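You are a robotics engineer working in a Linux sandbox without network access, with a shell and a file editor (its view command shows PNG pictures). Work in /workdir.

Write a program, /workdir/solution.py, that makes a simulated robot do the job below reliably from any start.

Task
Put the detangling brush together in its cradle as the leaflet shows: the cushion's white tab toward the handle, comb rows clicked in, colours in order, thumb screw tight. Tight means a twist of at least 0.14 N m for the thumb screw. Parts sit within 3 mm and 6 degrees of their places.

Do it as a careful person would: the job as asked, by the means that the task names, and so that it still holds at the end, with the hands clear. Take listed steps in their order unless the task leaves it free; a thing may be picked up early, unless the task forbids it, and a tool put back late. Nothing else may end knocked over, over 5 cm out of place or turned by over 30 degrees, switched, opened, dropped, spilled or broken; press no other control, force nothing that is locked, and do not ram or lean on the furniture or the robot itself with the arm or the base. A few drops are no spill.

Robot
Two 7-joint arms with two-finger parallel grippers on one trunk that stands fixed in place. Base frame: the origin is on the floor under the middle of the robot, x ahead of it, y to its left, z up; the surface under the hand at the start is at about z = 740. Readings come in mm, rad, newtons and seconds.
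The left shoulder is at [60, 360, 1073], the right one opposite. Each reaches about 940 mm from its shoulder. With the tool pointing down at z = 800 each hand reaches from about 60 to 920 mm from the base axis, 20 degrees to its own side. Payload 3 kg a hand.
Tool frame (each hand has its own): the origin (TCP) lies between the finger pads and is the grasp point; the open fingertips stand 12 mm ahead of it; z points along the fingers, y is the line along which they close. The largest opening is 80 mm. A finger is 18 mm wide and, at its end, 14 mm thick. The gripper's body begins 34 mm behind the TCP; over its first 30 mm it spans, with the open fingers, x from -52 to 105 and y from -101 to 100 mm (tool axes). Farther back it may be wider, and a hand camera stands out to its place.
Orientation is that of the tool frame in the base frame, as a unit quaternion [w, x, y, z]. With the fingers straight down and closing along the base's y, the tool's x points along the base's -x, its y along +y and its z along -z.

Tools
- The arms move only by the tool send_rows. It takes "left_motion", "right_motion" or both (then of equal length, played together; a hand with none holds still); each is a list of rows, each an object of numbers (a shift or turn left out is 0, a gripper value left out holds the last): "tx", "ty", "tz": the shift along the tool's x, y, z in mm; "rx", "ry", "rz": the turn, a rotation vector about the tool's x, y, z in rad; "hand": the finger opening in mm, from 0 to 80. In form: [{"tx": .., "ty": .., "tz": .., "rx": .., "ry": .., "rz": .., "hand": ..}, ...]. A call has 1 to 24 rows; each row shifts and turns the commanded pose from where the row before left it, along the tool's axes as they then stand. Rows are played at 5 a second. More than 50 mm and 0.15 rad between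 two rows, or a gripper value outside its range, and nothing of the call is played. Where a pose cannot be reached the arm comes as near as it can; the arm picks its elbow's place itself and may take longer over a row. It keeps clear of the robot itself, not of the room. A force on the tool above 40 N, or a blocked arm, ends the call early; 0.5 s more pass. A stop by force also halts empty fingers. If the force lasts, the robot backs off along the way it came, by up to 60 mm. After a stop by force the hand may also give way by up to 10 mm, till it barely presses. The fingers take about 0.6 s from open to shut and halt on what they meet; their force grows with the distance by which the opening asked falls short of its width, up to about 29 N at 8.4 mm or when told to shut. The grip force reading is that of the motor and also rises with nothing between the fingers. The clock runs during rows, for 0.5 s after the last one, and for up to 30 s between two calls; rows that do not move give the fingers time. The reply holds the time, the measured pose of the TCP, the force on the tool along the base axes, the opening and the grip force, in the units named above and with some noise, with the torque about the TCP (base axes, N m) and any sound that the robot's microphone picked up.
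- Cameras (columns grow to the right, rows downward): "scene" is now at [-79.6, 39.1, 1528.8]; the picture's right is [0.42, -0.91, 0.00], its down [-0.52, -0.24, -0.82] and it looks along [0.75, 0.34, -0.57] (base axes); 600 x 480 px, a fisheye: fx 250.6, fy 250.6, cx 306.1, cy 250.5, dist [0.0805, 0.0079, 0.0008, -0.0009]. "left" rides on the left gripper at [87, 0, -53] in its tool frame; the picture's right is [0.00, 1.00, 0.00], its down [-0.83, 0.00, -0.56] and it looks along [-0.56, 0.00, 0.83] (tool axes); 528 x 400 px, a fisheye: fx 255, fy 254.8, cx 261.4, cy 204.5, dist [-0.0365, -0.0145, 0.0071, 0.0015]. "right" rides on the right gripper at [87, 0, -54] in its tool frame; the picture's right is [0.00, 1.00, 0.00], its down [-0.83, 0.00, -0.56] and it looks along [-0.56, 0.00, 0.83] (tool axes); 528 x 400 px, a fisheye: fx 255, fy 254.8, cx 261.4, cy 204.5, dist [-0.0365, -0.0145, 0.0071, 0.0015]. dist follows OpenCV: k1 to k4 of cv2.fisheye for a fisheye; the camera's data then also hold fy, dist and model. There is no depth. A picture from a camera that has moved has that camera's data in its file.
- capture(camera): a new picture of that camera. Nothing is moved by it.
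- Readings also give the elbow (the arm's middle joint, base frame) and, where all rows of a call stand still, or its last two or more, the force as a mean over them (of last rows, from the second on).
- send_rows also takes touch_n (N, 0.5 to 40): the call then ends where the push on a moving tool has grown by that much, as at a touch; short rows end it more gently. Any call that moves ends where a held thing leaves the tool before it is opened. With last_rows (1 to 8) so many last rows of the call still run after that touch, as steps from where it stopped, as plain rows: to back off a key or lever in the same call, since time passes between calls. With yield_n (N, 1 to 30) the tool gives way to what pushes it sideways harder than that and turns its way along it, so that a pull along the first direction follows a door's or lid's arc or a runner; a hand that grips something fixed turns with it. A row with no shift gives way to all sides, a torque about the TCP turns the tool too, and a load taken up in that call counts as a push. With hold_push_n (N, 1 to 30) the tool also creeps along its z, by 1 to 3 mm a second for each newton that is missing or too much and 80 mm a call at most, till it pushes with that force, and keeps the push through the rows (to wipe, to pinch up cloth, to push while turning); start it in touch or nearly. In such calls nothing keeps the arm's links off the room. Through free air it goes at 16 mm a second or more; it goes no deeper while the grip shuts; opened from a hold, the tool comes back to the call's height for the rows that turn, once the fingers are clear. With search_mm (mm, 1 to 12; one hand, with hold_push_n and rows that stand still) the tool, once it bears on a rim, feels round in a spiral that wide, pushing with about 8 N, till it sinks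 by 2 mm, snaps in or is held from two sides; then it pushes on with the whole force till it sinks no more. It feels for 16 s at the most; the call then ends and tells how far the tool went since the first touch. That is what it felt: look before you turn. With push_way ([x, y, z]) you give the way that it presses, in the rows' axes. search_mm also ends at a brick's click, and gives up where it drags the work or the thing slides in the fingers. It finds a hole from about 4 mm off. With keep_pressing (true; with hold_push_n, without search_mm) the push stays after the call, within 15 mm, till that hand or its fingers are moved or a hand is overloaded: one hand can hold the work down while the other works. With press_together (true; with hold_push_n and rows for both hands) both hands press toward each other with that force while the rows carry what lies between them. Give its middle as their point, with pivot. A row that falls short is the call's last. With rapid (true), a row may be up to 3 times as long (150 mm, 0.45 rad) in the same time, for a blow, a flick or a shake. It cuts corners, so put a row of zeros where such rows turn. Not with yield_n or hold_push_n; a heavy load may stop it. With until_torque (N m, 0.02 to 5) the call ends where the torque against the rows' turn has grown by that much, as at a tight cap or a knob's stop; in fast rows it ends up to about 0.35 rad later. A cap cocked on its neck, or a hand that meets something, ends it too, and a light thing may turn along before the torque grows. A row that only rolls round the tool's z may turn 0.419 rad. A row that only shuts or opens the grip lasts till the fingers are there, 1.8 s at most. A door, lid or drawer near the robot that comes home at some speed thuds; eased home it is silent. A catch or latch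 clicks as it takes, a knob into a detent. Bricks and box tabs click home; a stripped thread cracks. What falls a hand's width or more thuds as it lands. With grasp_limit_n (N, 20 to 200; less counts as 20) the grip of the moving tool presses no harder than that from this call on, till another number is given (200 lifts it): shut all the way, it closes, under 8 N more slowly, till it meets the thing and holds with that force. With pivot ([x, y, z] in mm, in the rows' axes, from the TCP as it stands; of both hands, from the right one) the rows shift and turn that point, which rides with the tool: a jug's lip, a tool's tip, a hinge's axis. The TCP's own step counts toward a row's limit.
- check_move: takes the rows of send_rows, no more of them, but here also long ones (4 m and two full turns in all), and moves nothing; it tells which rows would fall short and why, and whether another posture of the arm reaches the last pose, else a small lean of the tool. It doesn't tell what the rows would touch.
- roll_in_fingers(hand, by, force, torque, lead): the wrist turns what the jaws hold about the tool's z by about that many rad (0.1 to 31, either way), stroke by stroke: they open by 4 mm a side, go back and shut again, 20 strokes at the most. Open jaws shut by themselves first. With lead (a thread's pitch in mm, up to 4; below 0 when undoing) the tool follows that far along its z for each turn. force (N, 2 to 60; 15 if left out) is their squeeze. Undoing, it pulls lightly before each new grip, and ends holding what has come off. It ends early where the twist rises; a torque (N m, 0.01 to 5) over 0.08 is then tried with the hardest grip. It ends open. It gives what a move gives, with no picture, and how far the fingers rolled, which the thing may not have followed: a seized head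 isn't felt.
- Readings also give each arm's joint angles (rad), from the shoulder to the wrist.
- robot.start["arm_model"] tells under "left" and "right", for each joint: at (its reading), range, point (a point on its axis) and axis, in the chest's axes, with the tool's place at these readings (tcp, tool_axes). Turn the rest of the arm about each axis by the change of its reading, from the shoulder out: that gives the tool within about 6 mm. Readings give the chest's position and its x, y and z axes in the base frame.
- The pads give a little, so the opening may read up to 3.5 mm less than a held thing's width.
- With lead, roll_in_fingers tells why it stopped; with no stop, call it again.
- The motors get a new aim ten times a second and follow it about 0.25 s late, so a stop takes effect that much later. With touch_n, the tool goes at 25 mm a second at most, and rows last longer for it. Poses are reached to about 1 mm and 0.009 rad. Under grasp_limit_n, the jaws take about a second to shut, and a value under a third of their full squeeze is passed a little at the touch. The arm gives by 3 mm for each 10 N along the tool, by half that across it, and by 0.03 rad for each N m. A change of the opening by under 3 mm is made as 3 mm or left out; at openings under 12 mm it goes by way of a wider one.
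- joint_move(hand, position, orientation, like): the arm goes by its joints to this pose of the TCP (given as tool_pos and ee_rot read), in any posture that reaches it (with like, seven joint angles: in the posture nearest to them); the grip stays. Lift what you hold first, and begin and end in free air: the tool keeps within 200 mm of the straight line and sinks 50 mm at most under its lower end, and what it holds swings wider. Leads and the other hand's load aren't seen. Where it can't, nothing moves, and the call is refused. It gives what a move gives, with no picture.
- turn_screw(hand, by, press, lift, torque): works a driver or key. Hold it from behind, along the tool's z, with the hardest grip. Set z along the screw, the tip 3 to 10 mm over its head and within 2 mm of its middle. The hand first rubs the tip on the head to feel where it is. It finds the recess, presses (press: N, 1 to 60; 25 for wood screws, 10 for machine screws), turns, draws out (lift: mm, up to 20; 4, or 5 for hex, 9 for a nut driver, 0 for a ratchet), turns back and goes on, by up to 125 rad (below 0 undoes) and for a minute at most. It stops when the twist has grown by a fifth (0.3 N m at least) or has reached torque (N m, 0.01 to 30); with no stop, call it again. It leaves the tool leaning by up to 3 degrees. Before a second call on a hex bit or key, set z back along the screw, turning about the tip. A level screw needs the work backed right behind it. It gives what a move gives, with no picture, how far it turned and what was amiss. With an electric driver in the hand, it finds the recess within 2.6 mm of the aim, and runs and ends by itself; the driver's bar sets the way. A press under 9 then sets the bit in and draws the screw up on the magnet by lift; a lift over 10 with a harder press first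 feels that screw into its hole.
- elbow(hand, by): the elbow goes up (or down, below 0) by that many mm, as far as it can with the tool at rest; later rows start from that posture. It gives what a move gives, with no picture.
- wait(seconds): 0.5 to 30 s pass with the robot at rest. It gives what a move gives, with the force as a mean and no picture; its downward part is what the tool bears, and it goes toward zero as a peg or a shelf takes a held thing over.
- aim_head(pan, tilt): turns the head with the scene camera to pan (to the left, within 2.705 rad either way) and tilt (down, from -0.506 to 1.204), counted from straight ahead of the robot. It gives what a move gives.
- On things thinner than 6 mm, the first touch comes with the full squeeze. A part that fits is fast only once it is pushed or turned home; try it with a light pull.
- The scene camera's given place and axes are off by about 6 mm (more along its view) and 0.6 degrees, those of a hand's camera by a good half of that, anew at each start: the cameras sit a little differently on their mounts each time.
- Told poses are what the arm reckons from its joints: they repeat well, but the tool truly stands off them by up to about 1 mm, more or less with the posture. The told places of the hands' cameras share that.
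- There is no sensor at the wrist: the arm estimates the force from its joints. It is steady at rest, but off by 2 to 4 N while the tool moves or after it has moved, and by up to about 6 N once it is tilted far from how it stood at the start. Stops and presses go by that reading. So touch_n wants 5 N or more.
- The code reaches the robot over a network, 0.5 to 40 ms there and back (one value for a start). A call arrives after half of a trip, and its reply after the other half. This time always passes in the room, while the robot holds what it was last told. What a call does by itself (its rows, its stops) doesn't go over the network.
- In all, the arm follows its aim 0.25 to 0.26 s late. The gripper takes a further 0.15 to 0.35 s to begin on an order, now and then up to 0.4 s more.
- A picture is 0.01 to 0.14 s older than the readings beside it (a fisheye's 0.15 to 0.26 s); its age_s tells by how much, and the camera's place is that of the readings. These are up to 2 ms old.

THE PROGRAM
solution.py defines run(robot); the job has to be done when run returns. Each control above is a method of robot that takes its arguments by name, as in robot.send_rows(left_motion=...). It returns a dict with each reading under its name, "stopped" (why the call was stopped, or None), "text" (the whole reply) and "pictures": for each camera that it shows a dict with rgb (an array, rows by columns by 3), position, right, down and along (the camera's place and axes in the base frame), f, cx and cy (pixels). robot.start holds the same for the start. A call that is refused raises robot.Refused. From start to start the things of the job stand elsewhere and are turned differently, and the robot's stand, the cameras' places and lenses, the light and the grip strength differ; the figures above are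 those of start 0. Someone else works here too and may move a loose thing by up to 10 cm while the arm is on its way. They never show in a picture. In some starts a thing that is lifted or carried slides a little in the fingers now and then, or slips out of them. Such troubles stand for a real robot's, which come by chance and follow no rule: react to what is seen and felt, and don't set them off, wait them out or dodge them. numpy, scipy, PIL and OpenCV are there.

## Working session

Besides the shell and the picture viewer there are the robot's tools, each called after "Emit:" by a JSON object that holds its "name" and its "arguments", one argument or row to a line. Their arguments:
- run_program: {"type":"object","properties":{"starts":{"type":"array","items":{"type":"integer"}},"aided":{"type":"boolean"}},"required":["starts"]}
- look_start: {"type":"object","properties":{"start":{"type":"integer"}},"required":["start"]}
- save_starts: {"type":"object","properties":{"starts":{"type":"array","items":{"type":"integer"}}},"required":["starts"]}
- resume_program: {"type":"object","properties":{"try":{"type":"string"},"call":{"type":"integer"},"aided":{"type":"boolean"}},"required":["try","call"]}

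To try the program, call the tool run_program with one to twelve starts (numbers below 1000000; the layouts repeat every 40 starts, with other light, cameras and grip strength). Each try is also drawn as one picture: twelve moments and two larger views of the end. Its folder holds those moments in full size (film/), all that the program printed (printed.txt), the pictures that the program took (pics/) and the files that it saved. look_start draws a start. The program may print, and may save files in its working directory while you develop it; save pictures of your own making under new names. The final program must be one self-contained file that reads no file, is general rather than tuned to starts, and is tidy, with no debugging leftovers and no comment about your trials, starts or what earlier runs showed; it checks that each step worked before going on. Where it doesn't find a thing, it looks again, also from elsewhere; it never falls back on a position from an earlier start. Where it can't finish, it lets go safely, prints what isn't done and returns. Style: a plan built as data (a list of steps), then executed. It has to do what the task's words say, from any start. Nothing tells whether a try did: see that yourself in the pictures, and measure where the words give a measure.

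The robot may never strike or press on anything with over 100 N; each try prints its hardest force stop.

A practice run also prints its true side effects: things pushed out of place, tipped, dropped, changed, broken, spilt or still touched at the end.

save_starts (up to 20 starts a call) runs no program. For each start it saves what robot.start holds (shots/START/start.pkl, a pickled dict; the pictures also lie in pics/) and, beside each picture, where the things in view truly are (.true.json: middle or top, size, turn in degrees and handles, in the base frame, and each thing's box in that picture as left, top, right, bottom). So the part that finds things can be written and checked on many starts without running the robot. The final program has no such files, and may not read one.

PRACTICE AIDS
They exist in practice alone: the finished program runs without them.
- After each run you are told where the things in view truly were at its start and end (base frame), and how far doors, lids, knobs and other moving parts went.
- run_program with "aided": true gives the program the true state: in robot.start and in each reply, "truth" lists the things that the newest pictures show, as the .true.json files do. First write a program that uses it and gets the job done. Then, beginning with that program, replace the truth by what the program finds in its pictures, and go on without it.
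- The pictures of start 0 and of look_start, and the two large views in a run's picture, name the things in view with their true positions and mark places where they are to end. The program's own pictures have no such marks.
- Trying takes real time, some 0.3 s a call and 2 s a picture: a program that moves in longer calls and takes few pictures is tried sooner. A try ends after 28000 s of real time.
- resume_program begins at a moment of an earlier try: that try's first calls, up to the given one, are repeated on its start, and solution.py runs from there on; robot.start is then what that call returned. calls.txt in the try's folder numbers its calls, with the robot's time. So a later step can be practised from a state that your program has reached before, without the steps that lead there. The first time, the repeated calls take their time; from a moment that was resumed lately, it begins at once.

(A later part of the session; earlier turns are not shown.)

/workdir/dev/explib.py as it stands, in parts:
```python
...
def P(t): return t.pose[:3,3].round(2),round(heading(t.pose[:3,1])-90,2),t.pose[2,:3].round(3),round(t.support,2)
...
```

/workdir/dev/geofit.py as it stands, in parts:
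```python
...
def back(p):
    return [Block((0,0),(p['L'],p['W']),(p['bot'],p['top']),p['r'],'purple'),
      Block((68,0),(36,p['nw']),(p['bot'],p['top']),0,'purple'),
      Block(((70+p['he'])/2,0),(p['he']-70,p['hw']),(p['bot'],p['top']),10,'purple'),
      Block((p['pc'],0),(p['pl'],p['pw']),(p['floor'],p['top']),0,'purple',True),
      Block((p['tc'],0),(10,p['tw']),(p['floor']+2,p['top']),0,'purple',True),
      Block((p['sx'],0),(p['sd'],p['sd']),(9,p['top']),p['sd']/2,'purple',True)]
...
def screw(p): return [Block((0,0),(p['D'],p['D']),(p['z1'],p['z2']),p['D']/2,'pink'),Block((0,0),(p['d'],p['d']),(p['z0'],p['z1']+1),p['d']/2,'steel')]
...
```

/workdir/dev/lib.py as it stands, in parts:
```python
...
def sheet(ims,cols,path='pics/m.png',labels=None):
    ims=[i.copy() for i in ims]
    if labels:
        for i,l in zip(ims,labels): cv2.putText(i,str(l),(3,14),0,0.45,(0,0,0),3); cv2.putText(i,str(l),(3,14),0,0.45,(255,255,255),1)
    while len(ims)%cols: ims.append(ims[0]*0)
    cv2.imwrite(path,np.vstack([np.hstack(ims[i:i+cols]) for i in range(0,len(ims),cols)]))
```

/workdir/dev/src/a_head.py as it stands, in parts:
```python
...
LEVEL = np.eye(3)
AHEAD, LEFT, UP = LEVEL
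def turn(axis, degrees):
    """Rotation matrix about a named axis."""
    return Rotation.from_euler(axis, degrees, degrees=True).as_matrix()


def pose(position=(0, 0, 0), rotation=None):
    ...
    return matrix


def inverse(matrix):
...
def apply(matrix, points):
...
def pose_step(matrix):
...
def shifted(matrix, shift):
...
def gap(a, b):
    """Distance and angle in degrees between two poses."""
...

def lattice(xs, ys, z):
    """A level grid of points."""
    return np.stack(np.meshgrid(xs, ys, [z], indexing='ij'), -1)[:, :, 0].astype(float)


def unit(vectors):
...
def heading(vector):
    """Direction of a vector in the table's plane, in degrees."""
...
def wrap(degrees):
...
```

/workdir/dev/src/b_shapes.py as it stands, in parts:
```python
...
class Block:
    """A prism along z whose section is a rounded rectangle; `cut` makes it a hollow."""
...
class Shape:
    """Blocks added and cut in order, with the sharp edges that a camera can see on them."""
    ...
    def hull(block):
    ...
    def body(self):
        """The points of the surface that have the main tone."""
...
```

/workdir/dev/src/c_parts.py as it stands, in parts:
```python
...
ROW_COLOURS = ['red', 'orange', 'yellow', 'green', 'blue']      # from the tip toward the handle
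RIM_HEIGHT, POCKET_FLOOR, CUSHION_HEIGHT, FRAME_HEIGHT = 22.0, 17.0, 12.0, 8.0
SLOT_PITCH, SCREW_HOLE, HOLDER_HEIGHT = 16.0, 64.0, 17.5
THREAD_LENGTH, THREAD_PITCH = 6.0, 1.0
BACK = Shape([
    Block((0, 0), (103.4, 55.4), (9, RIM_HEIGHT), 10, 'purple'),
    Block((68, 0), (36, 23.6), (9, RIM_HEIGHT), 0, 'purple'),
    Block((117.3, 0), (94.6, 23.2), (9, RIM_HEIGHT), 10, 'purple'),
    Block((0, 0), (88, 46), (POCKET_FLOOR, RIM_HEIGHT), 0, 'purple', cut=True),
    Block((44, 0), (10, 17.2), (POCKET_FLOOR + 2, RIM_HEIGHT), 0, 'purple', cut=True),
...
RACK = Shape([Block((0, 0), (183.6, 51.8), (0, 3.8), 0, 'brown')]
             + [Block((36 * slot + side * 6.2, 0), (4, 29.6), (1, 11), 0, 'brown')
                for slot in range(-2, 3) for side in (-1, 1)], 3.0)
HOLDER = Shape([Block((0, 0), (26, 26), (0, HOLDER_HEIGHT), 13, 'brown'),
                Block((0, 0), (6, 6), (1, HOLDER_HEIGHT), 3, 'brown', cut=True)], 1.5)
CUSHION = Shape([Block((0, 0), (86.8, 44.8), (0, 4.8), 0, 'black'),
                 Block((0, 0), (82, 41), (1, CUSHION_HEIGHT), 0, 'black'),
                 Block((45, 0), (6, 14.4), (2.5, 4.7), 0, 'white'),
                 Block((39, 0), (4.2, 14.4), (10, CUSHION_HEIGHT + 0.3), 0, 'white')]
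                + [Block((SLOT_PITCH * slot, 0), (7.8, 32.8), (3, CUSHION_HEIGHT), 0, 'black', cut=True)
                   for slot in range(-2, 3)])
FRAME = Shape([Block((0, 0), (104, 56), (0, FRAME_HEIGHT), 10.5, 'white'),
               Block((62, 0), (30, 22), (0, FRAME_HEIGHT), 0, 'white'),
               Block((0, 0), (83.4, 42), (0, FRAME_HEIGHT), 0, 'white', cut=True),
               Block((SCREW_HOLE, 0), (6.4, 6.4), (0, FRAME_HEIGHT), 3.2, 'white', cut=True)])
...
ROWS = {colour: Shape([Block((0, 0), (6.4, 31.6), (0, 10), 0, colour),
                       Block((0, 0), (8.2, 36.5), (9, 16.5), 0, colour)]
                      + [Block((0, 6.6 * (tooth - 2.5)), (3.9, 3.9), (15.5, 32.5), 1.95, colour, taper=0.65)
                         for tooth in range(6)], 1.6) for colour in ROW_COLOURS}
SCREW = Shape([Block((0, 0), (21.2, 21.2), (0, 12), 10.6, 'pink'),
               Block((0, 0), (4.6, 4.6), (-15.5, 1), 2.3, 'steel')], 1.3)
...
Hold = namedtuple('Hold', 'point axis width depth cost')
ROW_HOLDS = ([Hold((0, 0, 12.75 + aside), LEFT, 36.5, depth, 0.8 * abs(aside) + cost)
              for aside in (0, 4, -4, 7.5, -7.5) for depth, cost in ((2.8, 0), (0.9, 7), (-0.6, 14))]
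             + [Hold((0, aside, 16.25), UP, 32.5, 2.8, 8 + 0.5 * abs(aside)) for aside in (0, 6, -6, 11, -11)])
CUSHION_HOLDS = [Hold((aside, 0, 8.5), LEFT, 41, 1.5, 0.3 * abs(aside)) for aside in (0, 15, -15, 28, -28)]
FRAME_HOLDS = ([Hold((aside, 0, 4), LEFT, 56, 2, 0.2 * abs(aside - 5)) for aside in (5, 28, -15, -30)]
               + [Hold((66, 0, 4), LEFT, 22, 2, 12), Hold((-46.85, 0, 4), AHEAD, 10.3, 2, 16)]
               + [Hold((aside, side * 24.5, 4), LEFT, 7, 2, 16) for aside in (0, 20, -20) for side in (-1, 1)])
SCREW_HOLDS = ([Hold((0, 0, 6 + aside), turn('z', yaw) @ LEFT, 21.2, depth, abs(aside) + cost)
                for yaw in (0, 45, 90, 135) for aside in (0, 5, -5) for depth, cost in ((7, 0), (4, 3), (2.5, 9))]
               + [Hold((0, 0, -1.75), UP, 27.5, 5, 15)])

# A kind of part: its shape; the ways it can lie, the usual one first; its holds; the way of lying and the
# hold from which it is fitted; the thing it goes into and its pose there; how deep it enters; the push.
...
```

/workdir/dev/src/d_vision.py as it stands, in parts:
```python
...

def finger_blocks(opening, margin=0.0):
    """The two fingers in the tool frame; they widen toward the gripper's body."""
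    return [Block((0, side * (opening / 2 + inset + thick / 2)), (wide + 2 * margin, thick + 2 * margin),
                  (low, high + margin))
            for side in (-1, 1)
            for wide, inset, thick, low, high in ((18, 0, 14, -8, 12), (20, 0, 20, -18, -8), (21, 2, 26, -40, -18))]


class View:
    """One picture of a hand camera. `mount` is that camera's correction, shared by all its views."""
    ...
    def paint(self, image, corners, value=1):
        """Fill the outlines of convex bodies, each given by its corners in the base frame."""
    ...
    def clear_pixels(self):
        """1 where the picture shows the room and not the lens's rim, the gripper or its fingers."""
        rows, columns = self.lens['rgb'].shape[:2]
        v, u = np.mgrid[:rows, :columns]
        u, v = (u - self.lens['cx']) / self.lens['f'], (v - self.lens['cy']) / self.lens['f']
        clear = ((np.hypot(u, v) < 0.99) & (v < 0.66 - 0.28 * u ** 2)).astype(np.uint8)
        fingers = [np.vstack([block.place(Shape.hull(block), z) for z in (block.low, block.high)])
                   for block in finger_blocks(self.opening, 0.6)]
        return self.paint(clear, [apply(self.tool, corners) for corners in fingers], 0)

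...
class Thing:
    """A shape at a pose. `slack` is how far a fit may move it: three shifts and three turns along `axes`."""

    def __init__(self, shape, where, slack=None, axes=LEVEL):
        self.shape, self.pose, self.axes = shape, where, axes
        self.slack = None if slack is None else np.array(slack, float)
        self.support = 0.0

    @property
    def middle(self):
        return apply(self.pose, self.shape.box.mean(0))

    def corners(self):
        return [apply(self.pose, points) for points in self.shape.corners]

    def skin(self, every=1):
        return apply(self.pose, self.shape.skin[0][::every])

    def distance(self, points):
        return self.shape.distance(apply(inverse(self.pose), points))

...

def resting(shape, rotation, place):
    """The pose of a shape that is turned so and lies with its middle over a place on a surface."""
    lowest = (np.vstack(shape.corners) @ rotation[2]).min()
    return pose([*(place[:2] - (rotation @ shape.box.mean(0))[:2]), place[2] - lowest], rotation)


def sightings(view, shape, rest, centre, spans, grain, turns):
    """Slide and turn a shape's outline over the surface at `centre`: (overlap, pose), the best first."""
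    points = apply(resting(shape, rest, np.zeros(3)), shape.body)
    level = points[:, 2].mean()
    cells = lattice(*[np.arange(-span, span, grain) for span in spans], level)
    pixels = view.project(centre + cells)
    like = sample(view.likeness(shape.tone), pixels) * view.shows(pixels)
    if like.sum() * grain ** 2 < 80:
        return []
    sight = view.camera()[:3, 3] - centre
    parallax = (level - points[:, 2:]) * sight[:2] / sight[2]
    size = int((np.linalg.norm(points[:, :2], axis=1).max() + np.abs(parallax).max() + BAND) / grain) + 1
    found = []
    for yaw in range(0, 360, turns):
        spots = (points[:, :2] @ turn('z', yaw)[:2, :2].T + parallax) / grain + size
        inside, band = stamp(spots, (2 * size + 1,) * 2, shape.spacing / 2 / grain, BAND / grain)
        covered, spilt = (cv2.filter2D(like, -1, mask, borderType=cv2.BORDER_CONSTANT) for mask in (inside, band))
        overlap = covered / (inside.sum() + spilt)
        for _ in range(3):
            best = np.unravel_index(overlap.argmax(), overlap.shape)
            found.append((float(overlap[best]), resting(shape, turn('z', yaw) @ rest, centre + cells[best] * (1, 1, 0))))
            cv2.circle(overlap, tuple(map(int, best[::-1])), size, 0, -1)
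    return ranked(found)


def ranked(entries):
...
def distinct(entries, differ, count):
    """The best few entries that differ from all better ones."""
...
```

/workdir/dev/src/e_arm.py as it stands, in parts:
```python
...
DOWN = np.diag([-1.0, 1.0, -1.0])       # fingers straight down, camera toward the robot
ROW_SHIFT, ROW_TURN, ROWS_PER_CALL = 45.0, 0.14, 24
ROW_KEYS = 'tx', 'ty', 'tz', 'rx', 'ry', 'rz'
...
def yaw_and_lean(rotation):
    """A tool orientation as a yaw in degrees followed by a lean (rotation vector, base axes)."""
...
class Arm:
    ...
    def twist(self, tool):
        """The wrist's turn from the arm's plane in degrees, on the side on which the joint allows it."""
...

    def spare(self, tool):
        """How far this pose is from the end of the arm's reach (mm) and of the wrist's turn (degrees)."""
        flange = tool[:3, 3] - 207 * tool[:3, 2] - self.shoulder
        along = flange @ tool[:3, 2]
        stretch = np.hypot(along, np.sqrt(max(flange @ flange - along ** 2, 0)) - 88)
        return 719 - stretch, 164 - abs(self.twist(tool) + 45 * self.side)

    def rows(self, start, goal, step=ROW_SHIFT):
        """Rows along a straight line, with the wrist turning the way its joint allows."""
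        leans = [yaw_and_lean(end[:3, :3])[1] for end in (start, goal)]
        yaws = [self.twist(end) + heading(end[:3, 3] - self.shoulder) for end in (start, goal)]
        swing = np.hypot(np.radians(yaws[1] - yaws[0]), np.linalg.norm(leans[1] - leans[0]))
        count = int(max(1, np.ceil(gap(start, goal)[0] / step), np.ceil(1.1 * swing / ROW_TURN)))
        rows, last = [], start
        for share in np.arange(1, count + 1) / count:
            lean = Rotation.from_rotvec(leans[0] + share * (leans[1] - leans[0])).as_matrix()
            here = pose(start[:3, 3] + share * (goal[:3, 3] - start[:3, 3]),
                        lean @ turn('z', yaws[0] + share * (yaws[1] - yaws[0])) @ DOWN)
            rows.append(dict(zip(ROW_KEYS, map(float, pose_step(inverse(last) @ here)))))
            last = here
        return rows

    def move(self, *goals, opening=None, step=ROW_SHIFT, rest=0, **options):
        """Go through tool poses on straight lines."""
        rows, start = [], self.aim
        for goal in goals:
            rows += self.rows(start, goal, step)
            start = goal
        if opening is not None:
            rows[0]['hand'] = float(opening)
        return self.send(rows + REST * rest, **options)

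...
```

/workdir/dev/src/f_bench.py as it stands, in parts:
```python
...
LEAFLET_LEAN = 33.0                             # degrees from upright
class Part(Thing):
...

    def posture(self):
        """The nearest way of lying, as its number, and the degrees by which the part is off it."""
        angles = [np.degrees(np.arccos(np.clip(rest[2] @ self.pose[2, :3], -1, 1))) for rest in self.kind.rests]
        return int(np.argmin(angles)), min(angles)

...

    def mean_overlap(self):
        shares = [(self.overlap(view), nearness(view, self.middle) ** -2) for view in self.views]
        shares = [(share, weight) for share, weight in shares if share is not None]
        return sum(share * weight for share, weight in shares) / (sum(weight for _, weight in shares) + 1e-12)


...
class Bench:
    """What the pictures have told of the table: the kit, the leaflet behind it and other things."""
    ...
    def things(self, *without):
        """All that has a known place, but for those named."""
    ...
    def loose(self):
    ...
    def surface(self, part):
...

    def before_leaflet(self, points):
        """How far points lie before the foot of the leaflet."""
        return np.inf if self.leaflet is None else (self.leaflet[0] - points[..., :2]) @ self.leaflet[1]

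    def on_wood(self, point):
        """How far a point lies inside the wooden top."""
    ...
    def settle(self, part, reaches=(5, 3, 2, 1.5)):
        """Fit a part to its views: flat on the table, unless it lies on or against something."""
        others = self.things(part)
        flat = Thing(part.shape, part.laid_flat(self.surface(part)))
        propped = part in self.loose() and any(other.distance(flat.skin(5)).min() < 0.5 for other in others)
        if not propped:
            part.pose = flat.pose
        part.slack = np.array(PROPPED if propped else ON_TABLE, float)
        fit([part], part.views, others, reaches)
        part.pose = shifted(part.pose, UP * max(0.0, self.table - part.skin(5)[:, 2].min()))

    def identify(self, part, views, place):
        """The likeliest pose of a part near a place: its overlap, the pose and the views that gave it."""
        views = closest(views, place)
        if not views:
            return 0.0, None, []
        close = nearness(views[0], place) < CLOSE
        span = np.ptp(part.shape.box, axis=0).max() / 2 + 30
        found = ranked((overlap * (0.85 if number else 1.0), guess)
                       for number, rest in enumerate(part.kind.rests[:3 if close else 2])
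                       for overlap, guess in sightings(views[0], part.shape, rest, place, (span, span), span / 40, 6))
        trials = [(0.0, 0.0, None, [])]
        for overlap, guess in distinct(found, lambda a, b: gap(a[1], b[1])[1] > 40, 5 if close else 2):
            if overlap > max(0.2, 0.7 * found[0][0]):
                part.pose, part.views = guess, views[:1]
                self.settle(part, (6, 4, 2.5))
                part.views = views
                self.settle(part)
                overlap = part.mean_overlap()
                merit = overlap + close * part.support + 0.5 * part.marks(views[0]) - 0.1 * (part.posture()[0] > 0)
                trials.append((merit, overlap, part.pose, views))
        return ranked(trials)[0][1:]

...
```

```bash
cd /workdir; cp -r dev/src dev/src_v0; python - <<'E'
import re
def sub(path, old, new):
    s=open(path).read(); assert s.count(old)==1,(path,old,s.count(old)); open(path,'w').write(s.replace(old,new))

# ---- parts
s=open('dev/src/c_parts.py').read()
i=s.index('# A kind of part')
s=s[:i]+'''# A kind of part: its shape, the ways it can lie (the usual one first), the degrees about its z after which it
# looks the same, and its holds. Then, how it is fitted: from which way of lying, by which hold and at which
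# pitch of the fingers; the thing it goes into, its pose there, how deep it enters, the push, and if it clicks.
Kind = namedtuple('Kind', 'shape rests symmetry holds ready hold pitch seat home entry push clicks',
                  defaults=((LEVEL,), 360, (), 0, None, 0, None, None, 0.0, 0.0, False))
ON_SIDE = turn('y', 90)
KIT = {
    'brush back': Kind(BACK), 'rack': Kind(RACK), 'holder': Kind(HOLDER),
    'cushion': Kind(CUSHION, holds=CUSHION_HOLDS, hold=CUSHION_HOLDS[0],
                    seat='brush back', home=pose([0, 0, POCKET_FLOOR]), entry=5.0, push=10.0),
    **{colour + ' row': Kind(ROWS[colour], (ON_SIDE, LEVEL, turn('x', 90)), 180, ROW_HOLDS,
                             ready=1, hold=Hold((0, 0, 12.75), LEFT, 36.5, 1.5, 0), seat='cushion',
                             home=pose([SLOT_PITCH * (slot - 2), 0, 3]), entry=9.0, push=24.0, clicks=True)
       for slot, colour in enumerate(ROW_COLOURS)},
    'frame': Kind(FRAME, holds=FRAME_HOLDS, hold=FRAME_HOLDS[0],
                  seat='cushion', home=pose([0, 0, RIM_HEIGHT - POCKET_FLOOR]), entry=7.0, push=10.0),
    'thumb screw': Kind(SCREW, (ON_SIDE, turn('y', 180), turn('y', 40)), 3, SCREW_HOLDS,
                        hold=Hold((0, 0, 7), LEFT, 21.2, 5.5, 0), pitch=55, seat='frame',
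                        home=pose([SCREW_HOLE, 0, FRAME_HEIGHT + THREAD_LENGTH]), entry=9.5, push=6.0),
}


@lru_cache
def twins(symmetry):
    """The turns about its z that leave a part looking the same."""
    return np.array([turn('z', yaw) for yaw in range(0, 360, symmetry)])


Rest = namedtuple('Rest', 'number degrees pose')


def nearest_rest(kind, where):
    """The way of lying that a pose is nearest to, how far it is off, and its twin that the rest describes."""
    turns = twins(kind.symmetry)
    agreement = np.array([rest[2] @ turns @ where[2, :3] for rest in kind.rests])
    number, twin = np.unravel_index(agreement.argmax(), agreement.shape)
    return Rest(int(number), np.degrees(np.arccos(min(agreement.max(), 1.0))), where @ pose(rotation=turns[twin].T))


def laid_flat(kind, where, surface):
    """The pose that a part would settle into on a level surface."""
    rest = nearest_rest(kind, where)
    lean = Rotation.align_vectors([UP], [rest.pose[:3, :3] @ kind.rests[rest.number][2]])[0].as_matrix()
    return resting(kind.shape, lean @ rest.pose[:3, :3], [*apply(where, kind.shape.box.mean(0))[:2], surface])
'''
open('dev/src/c_parts.py','w').write(s)

# ---- resting moves to shapes
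s=open('dev/src/d_vision.py').read()
i=s.index('def resting('); j=s.index('def sightings(')
r=s[i:j]; s=s[:i]+s[j:]
s=s.replace('''def finger_blocks(opening, margin=0.0):
    """The two fingers in the tool frame; they widen toward the gripper's body."""
    return [Block((0, side * (opening / 2 + inset + thick / 2)), (wide + 2 * margin, thick + 2 * margin),
                  (low, high + margin))
            for side in (-1, 1)
            for wide, inset, thick, low, high in ((18, 0, 14, -8, 12), (20, 0, 20, -18, -8), (21, 2, 26, -40, -18))]


''','')
s=s.replace('''        fingers = [np.vstack([block.place(Shape.hull(block), z) for z in (block.low, block.high)])
                   for block in finger_blocks(self.opening, 0.6)]
        return self.paint(clear, [apply(self.tool, corners) for corners in fingers], 0)''','''        pieces = [shell(np.subtract(low, 0.6), np.add(high, 0.6), 50) + LEFT * self.opening / 2 for low, high in FINGER]
        return self.paint(clear, [apply(self.tool, piece * (1, side, 1)) for piece in pieces for side in (-1, 1)], 0)''')
open('dev/src/d_vision.py','w').write(s)
open('dev/src/b_shapes.py','a').write('\n\n'+r+'''def shell(low, high, spacing):
    """Points on the faces of a box."""
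    axes = [np.linspace(a, b, int(np.ceil((b - a) / spacing)) + 1) for a, b in zip(low, high)]
    points = np.stack(np.meshgrid(*axes), -1).reshape(-1, 3)
    return points[((points == low) | (points == high)).any(1)]


# The gripper as boxes in the tool frame: one shut finger, and the body with its camera and the wrist.
FINGER = [((-9, 0, -8), (9, 14, 12)), ((-10, 0, -18), (10, 20, -8)), ((-10.5, 2, -40), (10.5, 28, -18))]
GRIPPER = [((-32, -102, -100), (32, 102, -34)), ((-52, -50, -110), (0, 50, -45)), ((0, -50, -110), (75, 50, -35)),
           ((75, -50, -110), (93, 50, -47)), ((93, -50, -110), (105, 50, -57)), ((-60, -60, -230), (60, 60, -110))]
FINGER_POINTS = np.vstack([shell(low, high, 2) for low, high in FINGER])
GRIPPER_POINTS = np.vstack([shell(low, high, 8) for low, high in GRIPPER])


def finger_points(opening):
    return np.vstack([(FINGER_POINTS + LEFT * opening / 2) * (1, side, 1) for side in (-1, 1)])
''')

# ---- arm: path
sub('dev/src/e_arm.py','''    def rows(self, start, goal, step=ROW_SHIFT):
        """Rows along a straight line, with the wrist turning the way its joint allows."""''','''    def path(self, start, goal, step):
        """Poses along a straight line from `start` on, with the wrist turning the way its joint allows."""''')
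s=open('dev/src/e_arm.py').read()
i=s.index('        rows, last = [], start'); j=s.index('        if opening is not None:')
s=s[:i]+'''        return [pose(start[:3, 3] + share * (goal[:3, 3] - start[:3, 3]),
                     Rotation.from_rotvec(leans[0] + share * (leans[1] - leans[0])).as_matrix()
                     @ turn('z', yaws[0] + share * (yaws[1] - yaws[0])) @ DOWN)
                for share in np.linspace(0, 1, count + 1)]

    def move(self, goal, opening=None, step=ROW_SHIFT, rest=0, **options):
        """Go to a tool pose on a straight line."""
        path = self.path(self.aim, goal, step)
        rows = [dict(zip(ROW_KEYS, map(float, pose_step(inverse(last) @ here)))) for last, here in zip(path, path[1:])]
'''+s[j:]
open('dev/src/e_arm.py','w').write(s)

# ---- bench
s=open('dev/src/f_bench.py').read()
i=s.index('    def posture(self):'); j=s.index('    def mean_overlap')
s=s[:i]+'''    @property
    def rest(self):
        return nearest_rest(self.kind, self.pose)

'''+s[j:]
s=s.replace("part.laid_flat(self.surface(part))","laid_flat(part.kind, part.pose, self.surface(part))").replace("part.posture()[0]","part.rest.number")
open('dev/src/f_bench.py','w').write(s)
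E
cat > dev/src/g_plan.py <<'E'

# ---------------------------------------------------------------- choosing the next move

LOW_CLUTTER, TALL_CLUTTER = 42.0, 150.0     # heights taken for things outside the kit; large ones may be tall
MARGINS = 5.0, 3.5, 2.5, 1.5                # room on each side of a finger, the most wished for first
PITCHES = 0, 10, -10, 20, -20, 30, -30
TIP_FROM, TIP_TO = 51, -35                  # the pitches between which the hand can tip a part on the table
TIP_YAWS = 90, 75, 105, 60, 120             # the hand's yaws for that
STAGE, SIDING = (-170, -130), (-150, 160)   # from the brush: where parts are turned, and where they are put aside

# A move takes a part by `grasp` (the tool's pose in the part's frame) and brings it to the pose `goal`.
Move = namedtuple('Move', 'purpose part arm grasp width margin goal')


class Relief:
    """A height map of the table with these things on it, in cells of a millimetre."""
    SIZE = np.array([800, 1500])

    def __init__(self, bench, things, large=LOW_CLUTTER):
        self.origin = bench.back.middle[:2] - self.SIZE / 2
        heights = np.zeros(self.SIZE, np.float32)
        np.maximum.at(heights, self.cells(bench.clutter), np.where(bench.large, large, LOW_CLUTTER))
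        heights = cv2.dilate(heights, np.ones((7, 7), np.uint8))
        behind = 6 - bench.before_leaflet(np.moveaxis(np.indices(self.SIZE), 0, -1) + self.origin)
        heights = np.maximum(heights, behind / np.tan(np.radians(LEAFLET_LEAN))).astype(np.float32) + bench.table
        for thing in things:
            points = thing.skin()
            np.maximum.at(heights, self.cells(points), points[:, 2] + 1)
        self.maps = {0: heights}

    def cells(self, points):
        return tuple(np.clip(np.round(points[..., :2] - self.origin), 0, self.SIZE - 1).astype(int).T)

    def clearance(self, points, margin):
        """The least height of these points over whatever lies within `margin` of them."""
        if margin not in self.maps:
            span = np.arange(-int(margin), int(margin) + 1)
            self.maps[margin] = cv2.dilate(self.maps[0], (np.hypot(span, span[:, None]) <= margin).astype(np.uint8))
        return float((points[:, 2] - self.maps[margin][self.cells(points)]).min())

    def room(self, tool, opening, margin):
        """How far the hand could sink from this pose."""
        return min(self.clearance(apply(tool, finger_points(opening)), margin),
                   self.clearance(apply(tool, GRIPPER_POINTS), max(margin, 8)))


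def grasp_pose(where, hold, flip, pitch):
    """The tool's pose for a hold from above on a part at `where`; None if the hold's line is too steep."""
    across = flip * where[:3, :3] @ hold.axis
    if abs(across[2]) > 0.5:
        return None
    ahead = unit(np.cross(UP, across))
    down = np.cross(ahead, across)
    rotation = np.column_stack([ahead, across, down]) @ turn('y', pitch)
    touch = rotation @ (-9 * np.clip(pitch / 40, -1, 1), 0, 12)
    lowest = max(rotation @ (side * 9, 0, 12) @ down for side in (-1, 1))
    return pose(apply(where, hold.point) - touch + down * (touch @ down - lowest + hold.depth), rotation)


class Planner:
    """Finds the move that brings one part nearer to its place, as things lie now."""

    def __init__(self, bench, arms, part, *without):
        self.bench, self.arms, self.part, self.kind = bench, arms, part, part.kind
        self.relief = Relief(bench, bench.things(part, *without))

    def grasps(self, holds, pitches, arms):
        """The ways to take the part for which there is reach and room, the best first, as moves with no goal."""
        options = []
        for hold, flip, pitch in product(holds, (1, -1), pitches):
            tool = grasp_pose(self.part.pose, hold, flip, pitch)
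            if tool is None:
                continue
            grasp = inverse(self.part.pose) @ tool
            cost = hold.cost + 0.25 * abs(pitch) + 15 * sum(near(grasp, other, 6, 15) for other in self.part.failed)
            for arm in arms:
                if arm.reaches(tool):
                    handy = cost + 4 * self.arms.index(arm) + abs(arm.twist(tool) + 45 * arm.side) / 90
                    options += [(3 * margin - handy, Move(None, self.part, arm, grasp, hold.width, margin, None))
                                for margin in MARGINS]
        return (move for _, move in ranked(options) if self.has_room(move, move.margin))

    def has_room(self, move, margin):
        return self.relief.room(self.part.pose @ move.grasp, move.width + 2 * move.margin, margin) > 0.5

    def fitting(self):
        """Straight into its seat, with the camera over the brush's handle if the part allows."""
        if self.part.rest.number != self.kind.ready or self.part.rest.degrees > 12:
            return None
        around = Relief(self.bench, [part for part in self.bench.loose() if part is not self.part and part.pose is not None])
        handle = self.bench.back.pose[:3, 0]
        for move in self.grasps([self.kind.hold], [self.kind.pitch], self.arms):
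            goal = max((self.bench.home(self.part) @ pose(rotation=twin) for twin in twins(self.kind.symmetry)),
                       key=lambda home: (home @ move.grasp)[:3, 0] @ handle)
            tool = goal @ move.grasp
            if tool[2, 2] < -0.7 and move.arm.reaches(tool) and around.room(tool, move.width + 8, 3.5) > 0.5:
                return move._replace(purpose='fit', goal=goal)

    def tipping(self):
        """A quarter turn about the line of the fingers, toward the way of lying from which it is fitted."""
        now = self.part.rest
        if now.number == self.kind.ready or now.degrees > 12:
            return None
        for move in self.grasps([hold for hold in self.kind.holds if hold.cost < 15], [TIP_FROM], self.arms[:1]):
            tool = self.part.pose @ move.grasp @ pose(rotation=turn('y', TIP_TO - TIP_FROM))
            goal = tool @ inverse(move.grasp)
            goal = resting(self.kind.shape, goal[:3, :3], [*self.part.middle[:2], self.bench.table])
            then, tool = nearest_rest(self.kind, goal), goal @ move.grasp
            if (abs(wrap(yaw_and_lean(tool[:3, :3])[0] - TIP_YAWS[0])) < 40 and move.margin == MARGINS[0]
                    and then.degrees < 8 and then.number in {self.kind.ready, 0} - {now.number}
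                    and move.arm.reaches(tool) and self.relief.room(tool, move.width + 16, move.margin) > 0.5):
                return move._replace(purpose='tip', goal=goal)

    def free_places(self, offset):
        """Places on the wood with much room round them, near this offset from the brush, the best first."""
        wished = self.bench.back.pose[:3, 3] + [*offset, 0]
        places = (wished + lattice(np.arange(-60, 101, 20), np.arange(-160, 161, 20), 0)).reshape(-1, 3)
        free = cv2.distanceTransform((self.relief.maps[0] < self.bench.table + 1).astype(np.uint8), cv2.DIST_L2, 3)
        merits = np.minimum(free[self.relief.cells(places)], 125) - 0.15 * np.linalg.norm(places - wished, axis=1)
        entries = [(merit, place) for merit, place in zip(merits, places) if self.bench.on_wood(place) > 50]
        return [place for _, place in distinct(entries, lambda a, b: np.linalg.norm(a[1] - b[1]) > 30, 8)]

    def placing(self, move, where, places):
        """The move with a goal at one of these places, for a part that lies or is held as at `where`."""
        rest = nearest_rest(self.kind, where)
        twin = inverse(rest.pose) @ where
        yaws = TIP_YAWS if self.kind.symmetry < 360 else (-90, 90, 0, 180)
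        for place, yaw in product(places, yaws):
            goal = resting(self.kind.shape, turn('z', yaw) @ self.kind.rests[rest.number], place) @ twin
            tool = goal @ move.grasp
            room = self.relief.room(tool, move.width + 10, MARGINS[0])
            if move.arm.reaches(tool) and room > -5 and self.relief.clearance(apply(goal, self.kind.shape.skin[0]), 8) > -1:
                return move._replace(purpose='shift', goal=shifted(goal, UP * max(0.0, 1 - room)))

    def shifting(self, offset):
        """To a free place, turned so that the next move is handy."""
        places = self.free_places(offset)
        for move in self.grasps(self.kind.holds, PITCHES, self.arms):
            move = self.placing(move, self.part.pose, places)
            if move:
                return move

    def best(self):
        return self.fitting() or self.tipping() or self.shifting(STAGE)


def next_move(bench, arms, part):
    """A move for the part, or one that first takes away what lies on it, on its seat or in the fingers' way."""
    others = [other for other in bench.loose() if other is not part and other.pose is not None]
    distances = {other: part.distance(other.skin(5)).min() for other in others}
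    for other in others:
        if distances[other] < 1 and other.rest.degrees > 5 or bench.on_brush(other):
            move = Planner(bench, arms, other).shifting(SIDING)
            if move:
                return move
    move = Planner(bench, arms, part).best()
    for other in sorted(others, key=distances.get):
        if move is None and distances[other] < 60 and Planner(bench, arms, part, other).best():
            move = Planner(bench, arms, other).shifting(SIDING)
    return move
E
python - <<'E'
def sub(path, old, new):
    s=open(path).read(); assert s.count(old)==1,(path,old,s.count(old)); open(path,'w').write(s.replace(old,new))
sub('/workdir/dev/src/a_head.py','''def lattice(''','''def near(a, b, distance, degrees):
    return bool((np.array(gap(a, b)) < (distance, degrees)).all())


def lattice(''')
s=open('/workdir/dev/src/e_arm.py').read()
i=s.index('    def spare('); j=s.index('    def path(')
s=s[:i]+'''    def reaches(self, tool, spare=6.0):
        """Whether a pose lies well within the arm's stretch and the wrist's turn."""
        flange = tool[:3, 3] - 207 * tool[:3, 2] - self.shoulder
        along = flange @ tool[:3, 2]
        stretch = np.hypot(along, np.sqrt(max(flange @ flange - along ** 2, 0)) - 88)
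        lean = np.degrees(np.linalg.norm(yaw_and_lean(tool[:3, :3])[1]))
        return stretch < 719 - spare and abs(self.twist(tool) + 45 * self.side) < 149 - lean

'''+s[j:]
open('/workdir/dev/src/e_arm.py','w').write(s)
sub('/workdir/dev/src/f_bench.py','''    def before_leaflet(''','''    def home(self, part):
        return self.parts[part.kind.seat].pose @ part.kind.home

    def on_brush(self, part):
        """Whether a loose part lies over the brush's head or the hole for the screw."""
        x, y, z = apply(inverse(self.back.pose), part.skin(5)).T
        return bool(((z > POCKET_FLOOR - 2) & ((np.abs(x) < 53) & (np.abs(y) < 29) | (np.hypot(x - SCREW_HOLE, y) < 18))).any())

    def before_leaflet(''')
E
cat > dev/plantest.py <<'E'
import sys,time; sys.path.insert(0,'dev')
import numpy as np; np.set_printoptions(suppress=True)
from lib import *
class FA(Arm):
    def __init__(s,name):
        s.name=name; s.side=1 if name=='left' else -1; s.shoulder=np.array([60,360*s.side,1073.])
ORDER=['cushion']+[c+' row' for c in ROW_COLOURS]+['frame','thumb screw']
for s in sys.argv[1:]:
    e=pickle.load(open(f'data/{s}.est','rb')); B=Bench(); arms=[FA('right'),FA('left')]
    for n,p in e['poses'].items(): B.parts[n].pose=p
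    B.leaflet,B.clutter,B.large,B.wood=e['leaflet'],e['clutter'],e['large'],e['wood']
    out=[];t0=time.time()
    for n in ORDER:
        p=B.parts[n]
        if p.pose is None: out.append(n+' LOST'); continue
        seq=[]
        for k in range(7):
            m=next_move(B,arms,p)
            if m is None: seq.append('NONE'); p.pose=B.home(p); p.fitted=True; break
            tool=m.part.pose@m.grasp; lean=np.degrees(np.linalg.norm(yaw_and_lean(tool[:3,:3])[1]))
            d=(apply(m.goal,m.part.shape.box.mean(0))-B.back.pose[:3,3])[:2].round().astype(int)
            seq.append(m.purpose[0]+m.arm.name[0].upper()+('' if m.part is p else f'[{m.part.name}]')+(f'(m{m.margin})' if m.margin<5 else '')+(f'(l{lean:.0f})' if 3<lean<45 else '')+(f'(w{m.width})' if m.width!=m.part.kind.hold.width else '')+(str(d) if m.purpose=='shift' and tuple(d)!=STAGE else ''))
            if m.purpose=='fit': p.pose=m.goal; p.fitted=True; break
            m.part.pose=laid_flat(m.part.kind,m.goal,B.table)
        out.append(n[:3]+':'+' '.join(seq))
    print(s,' | '.join(out),f't{time.time()-t0:.0f}',flush=True)
E
export OMP_NUM_THREADS=1; (python dev/plantest.py 2 5 6 9 10 11 13 > /tmp/a.txt 2>&1 & python dev/plantest.py 16 19 23 25 26 27 39 > /tmp/b.txt 2>&1; wait); cat /tmp/a.txt /tmp/b.txt
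```

```text
2 cus:fR | red:sR[-190 -130] tR fR | ora:sR[-190 -130] tR fR | yel:sL[-190 -130] tR fR | gre:sR[frame][-150  160] sR[-190 -130] tR fR | blu:sR(l10)[-190 -130] tR fR | fra:fR | thu:sR(l10)(w27.5)[-190 -130] fR t3
5 cus:fR | red:sR(l10)[-170 -210] tR fR | ora:sR(l10) tR fR | yel:sL(m1.5)(l10) tR fR | gre:sR(w32.5) tR fR | blu:sL(m3.5) tR fR | fra:fL | thu:sR(w27.5) fR t2
6 cus:fR | red:sR(w32.5) tR fR | ora:sR tR fR | yel:sR tR fR | gre:sR tR fR | blu:sR(l10) tR fR | fra:fL | thu:sR fR t2
9 cus:sR[-190 -130] sR[-190 -130] sR[-190 -130] sR[-190 -130] sR[-190 -130] sR[-190 -130] sR[-190 -130] | red:sR(l10)[-150 -290] tR fR | ora:sL(w32.5)[-150 -290] tR fR | yel:sR(m3.5)(l30)[-150 -290] tR fR | gre:sR[-150 -290] tR fR | blu:sR(m2.5)(l30)[-150 -290] tR fR | fra:fR | thu:sR(l30)[-150 -290] sR[-150 -290] sR[-150 -290] sR[-150 -290] sR[-150 -290] sR[-150 -290] sR[-150 -290] t4
10 cus:NONE | red:sR[frame][-150  180] sR[-170 -170] tR fR | ora:sR tR fR | yel:sL tR fR | gre:sR tR fR | blu:sR tR fR | fra:sR fR | thu:sR fR t3
11 cus:fR | red:sR tR fR | ora:sL tR fR | yel:sR(l20) tR fR | gre:sR(l30)(w32.5) tR fR | blu:sL(l10) tR fR | fra:fR | thu:sR(m2.5)(l10) fR t2
13 cus:fR | red:sL(w32.5) tR fR | ora:sR(l4) tR fR | yel:sR tR fR | gre:sR(w32.5) tR fR | blu:sR tR fR | fra:fR | thu:sR fR t2
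16 cus:fR | red:sR tR fR | ora:sR(w32.5) tR fR | yel:sR(w32.5) tR fR | gre:sR tR fR | blu:sR(l10)(w32.5) tR fR | fra:sL sR sR sR sR sR sR | thu:sR(l10)[-210   30] fR t3
19 cus:fR | red:sR tR fR | ora:sL[frame][-190  140] sL(l10)[-210 -210] tR fR | yel:sR(m3.5)(l10) tR fR | gre:sR tR fR | blu:sL tR fR | fra:fR | thu:sR(l10) sR sR sR sR sR sR t4
23 cus:fR | red:sR[-170 -210] tR fR | ora:sR(l12)(w32.5)[-170 -210] tR fR | yel:sL(w32.5)[-170 -210] tR fR | gre:sR tR fR | blu:sR tR fR | fra:fL | thu:sR(l10)[-170 -170] fR t2
25 cus:fR | red:sR(l20)(w32.5) tR fR | ora:sL[frame][-150  160] sL tR fR | yel:sR tR fR | gre:sR(w32.5) tR fR | blu:sL tR fR | fra:fR | thu:sR fR t2
26 cus:fR | red:sR[-190 -150] tR fR | ora:sR[-190 -150] tR fR | yel:sR tR fR | gre:sR tR fR | blu:sR[frame](l10)[-150  160] sR(l10) tR fR | fra:fR | thu:sR(l20) fR t3
27 cus:sR sR sR sR sR sR sR | red:sR(w32.5)[-210   30] sR[-210   30] sR[-210   30] sR[-210   30] sR[-210   30] sR[-210   30] sR[-210   30] | ora:sR(l10)(w32.5)[-210 -290] tR fR | yel:sR[-210 -290] tR fR | gre:sR(w32.5)[-210 -290] tR fR | blu:sR(l10)[-210 -290] tR fR | fra:fR | thumb screw LOST t4
39 cus:sR sR sR sR sR sR sR | red:sR(m3.5)(l10)[-210 -290] tR fR | ora:sR(l30)(w32.5)[-210 -290] tR fR | yel:sL[frame][-150  160] sL[-210 -290] tR fR | gre:sR[-210 -290] tR fR | blu:sL[-210 -290] tR fR | fra:sR[-210   30] sR[-210   30] sR[-210   30] sR[-210   30] sR[-210   30] sR[-210   30] sR[-210   30] | thu:sR(w27.5)[-210 -290] sR[-210 -290] sR[-210 -290] sR[-210 -290] sR[-210 -290] sR[-210 -290] sR[-210 -290] t5
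```

```bash
cd /workdir; cat > /tmp/d.py <<'E'
import sys; sys.argv=['x']; exec(open('dev/plantest.py').read())
ims=[]
for s in (9,16,19,27,39,10):
    e=pickle.load(open(f'data/{s}.est','rb')); B=Bench(); arms=[FA('right'),FA('left')]
    for n,p in e['poses'].items(): B.parts[n].pose=p
    B.leaflet,B.clutter,B.large,B.wood=e['leaflet'],e['clutter'],e['large'],e['wood']
    R=Relief(B,B.things(),150); h=R.maps[0]-740
    im=cv2.applyColorMap(np.clip(np.sqrt(h)*30,0,255).astype(np.uint8),cv2.COLORMAP_TURBO)[100:720,250:1250][::-1,::-1]
    ims.append(cv2.resize(im,None,fx=.55,fy=.55,interpolation=cv2.INTER_AREA)); print(s,B.back.pose[:3,3].round())
sheet(ims,2,labels=(9,16,19,27,39,10))
E
python /tmp/d.py
```

```text
9 [591. -33. 740.]
16 [591. -31. 740.]
19 [641.  18. 740.]
27 [ 590. -130.  740.]
39 [641.  19. 740.]
10 [ 592. -133.  740.]
```

View /workdir/pics/m.png

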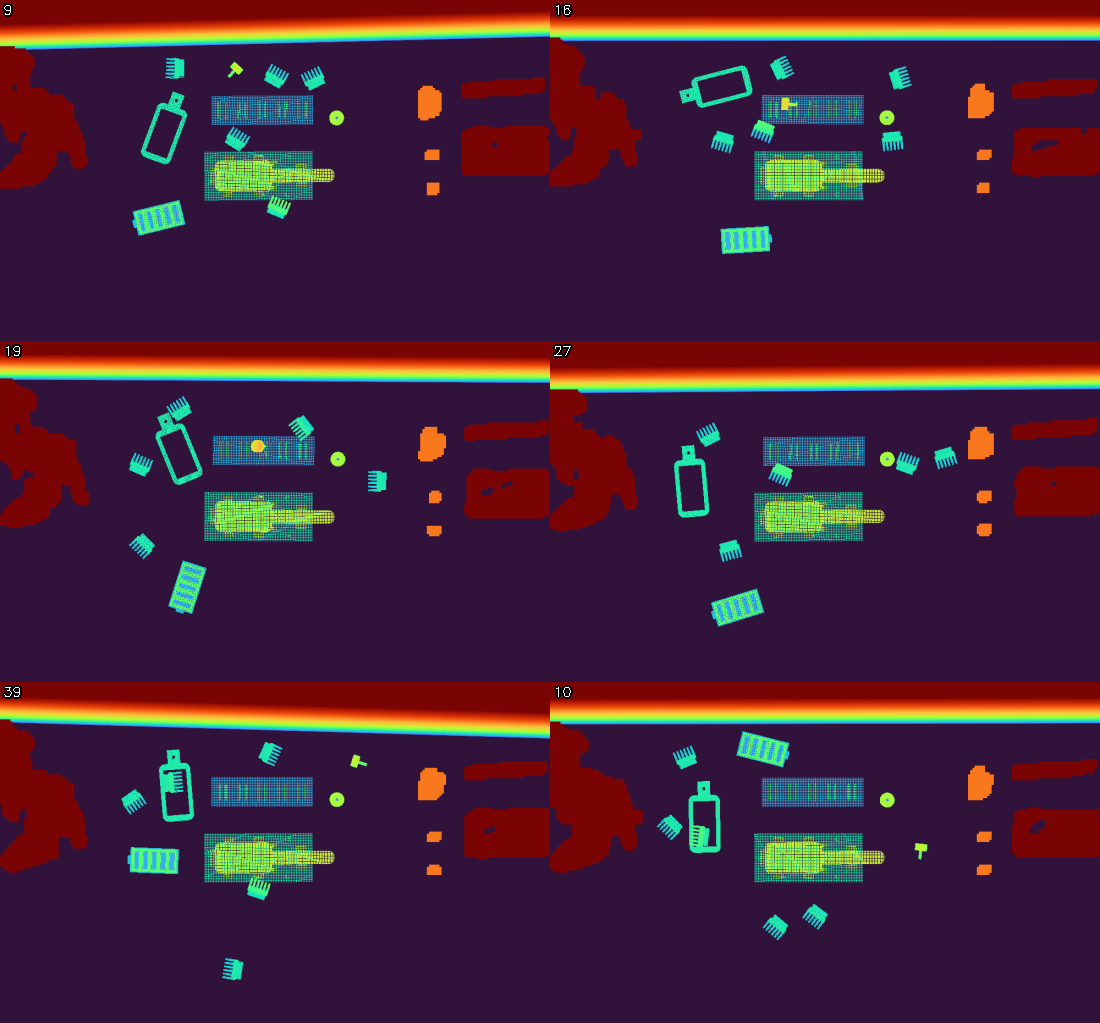

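```bash
cd /workdir; cat > /tmp/d.py <<'E'
import sys; sys.argv=['x']; exec(open('dev/plantest.py').read())
for s,n in ((9,'cushion'),(27,'cushion'),(39,'cushion')):
    e=pickle.load(open(f'data/{s}.est','rb')); B=Bench(); arms=[FA('right'),FA('left')]
    for k,p in e['poses'].items(): B.parts[k].pose=p
    B.leaflet,B.clutter,B.large,B.wood=e['leaflet'],e['clutter'],e['large'],e['wood']
    p=B.parts[n]; P=Planner(B,arms,p); print(s,p.rest[:2],heading(B.back.pose[:3,0]))
    around = Relief(B, [part for part in B.loose() if part is not p and part.pose is not None])
    for m in P.grasps([p.kind.hold],[0],arms):
        if m.margin==5:
            t=B.home(p)@m.grasp; print(m.arm.name,m.arm.reaches(t),t[2,2],around.room(t,49,3.5))
E
python /tmp/d.py
```

```text
9 (0, np.float64(7.736433043662281e-05)) -89.56641897421194
right False -0.9999961899179697 23.81090463068756
left False -0.9999961899179697 23.81090463068756
27 (0, np.float64(0.00010118208325208354)) -89.5624253633787
right False -0.9999992233705789 23.944165693043033
left False -0.9999992233705789 23.944165693043033
39 (0, np.float64(0.0001554126023281183)) -89.69041306716471
right False -0.9999947601792628 23.936880530466624
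left False -0.9999947601792628 23.936880530466624
```

```bash
cd /workdir; python - <<'E'
import json,numpy as np
for s in range(40):
    T={}
    for c in ['scene','right','left']:
        for t in json.load(open(f'shots/{s}/pics/000_{c}.true.json'))['things']: T[t['name']]=t
    b=np.array(T['brush back']['centre'])+[0,56.5,0]; c=T['brush cushion']; d=np.array(c['centre'])-b
    if d[0]>90 or np.hypot(c['centre'][0]-60,abs(c['centre'][1])-360)>740: print(s,b[:2],d[:2],c['yaw'],round(np.hypot(c['centre'][0]-60,abs(c['centre'][1])-360)))
print(T.keys())
E
```

```text
7 [591.  -31.5] [110.  208.5] 1.0 667
10 [ 591.  -131.5] [196.   53.5] -104.0 780
dict_keys(['brush cushion', 'brush frame', 'red comb row', 'orange comb row', 'yellow comb row', 'green comb row', 'blue comb row', 'thumb screw', 'hair towel', 'brush back', 'thumb nut', 'mini blender base', 'crank'])
```

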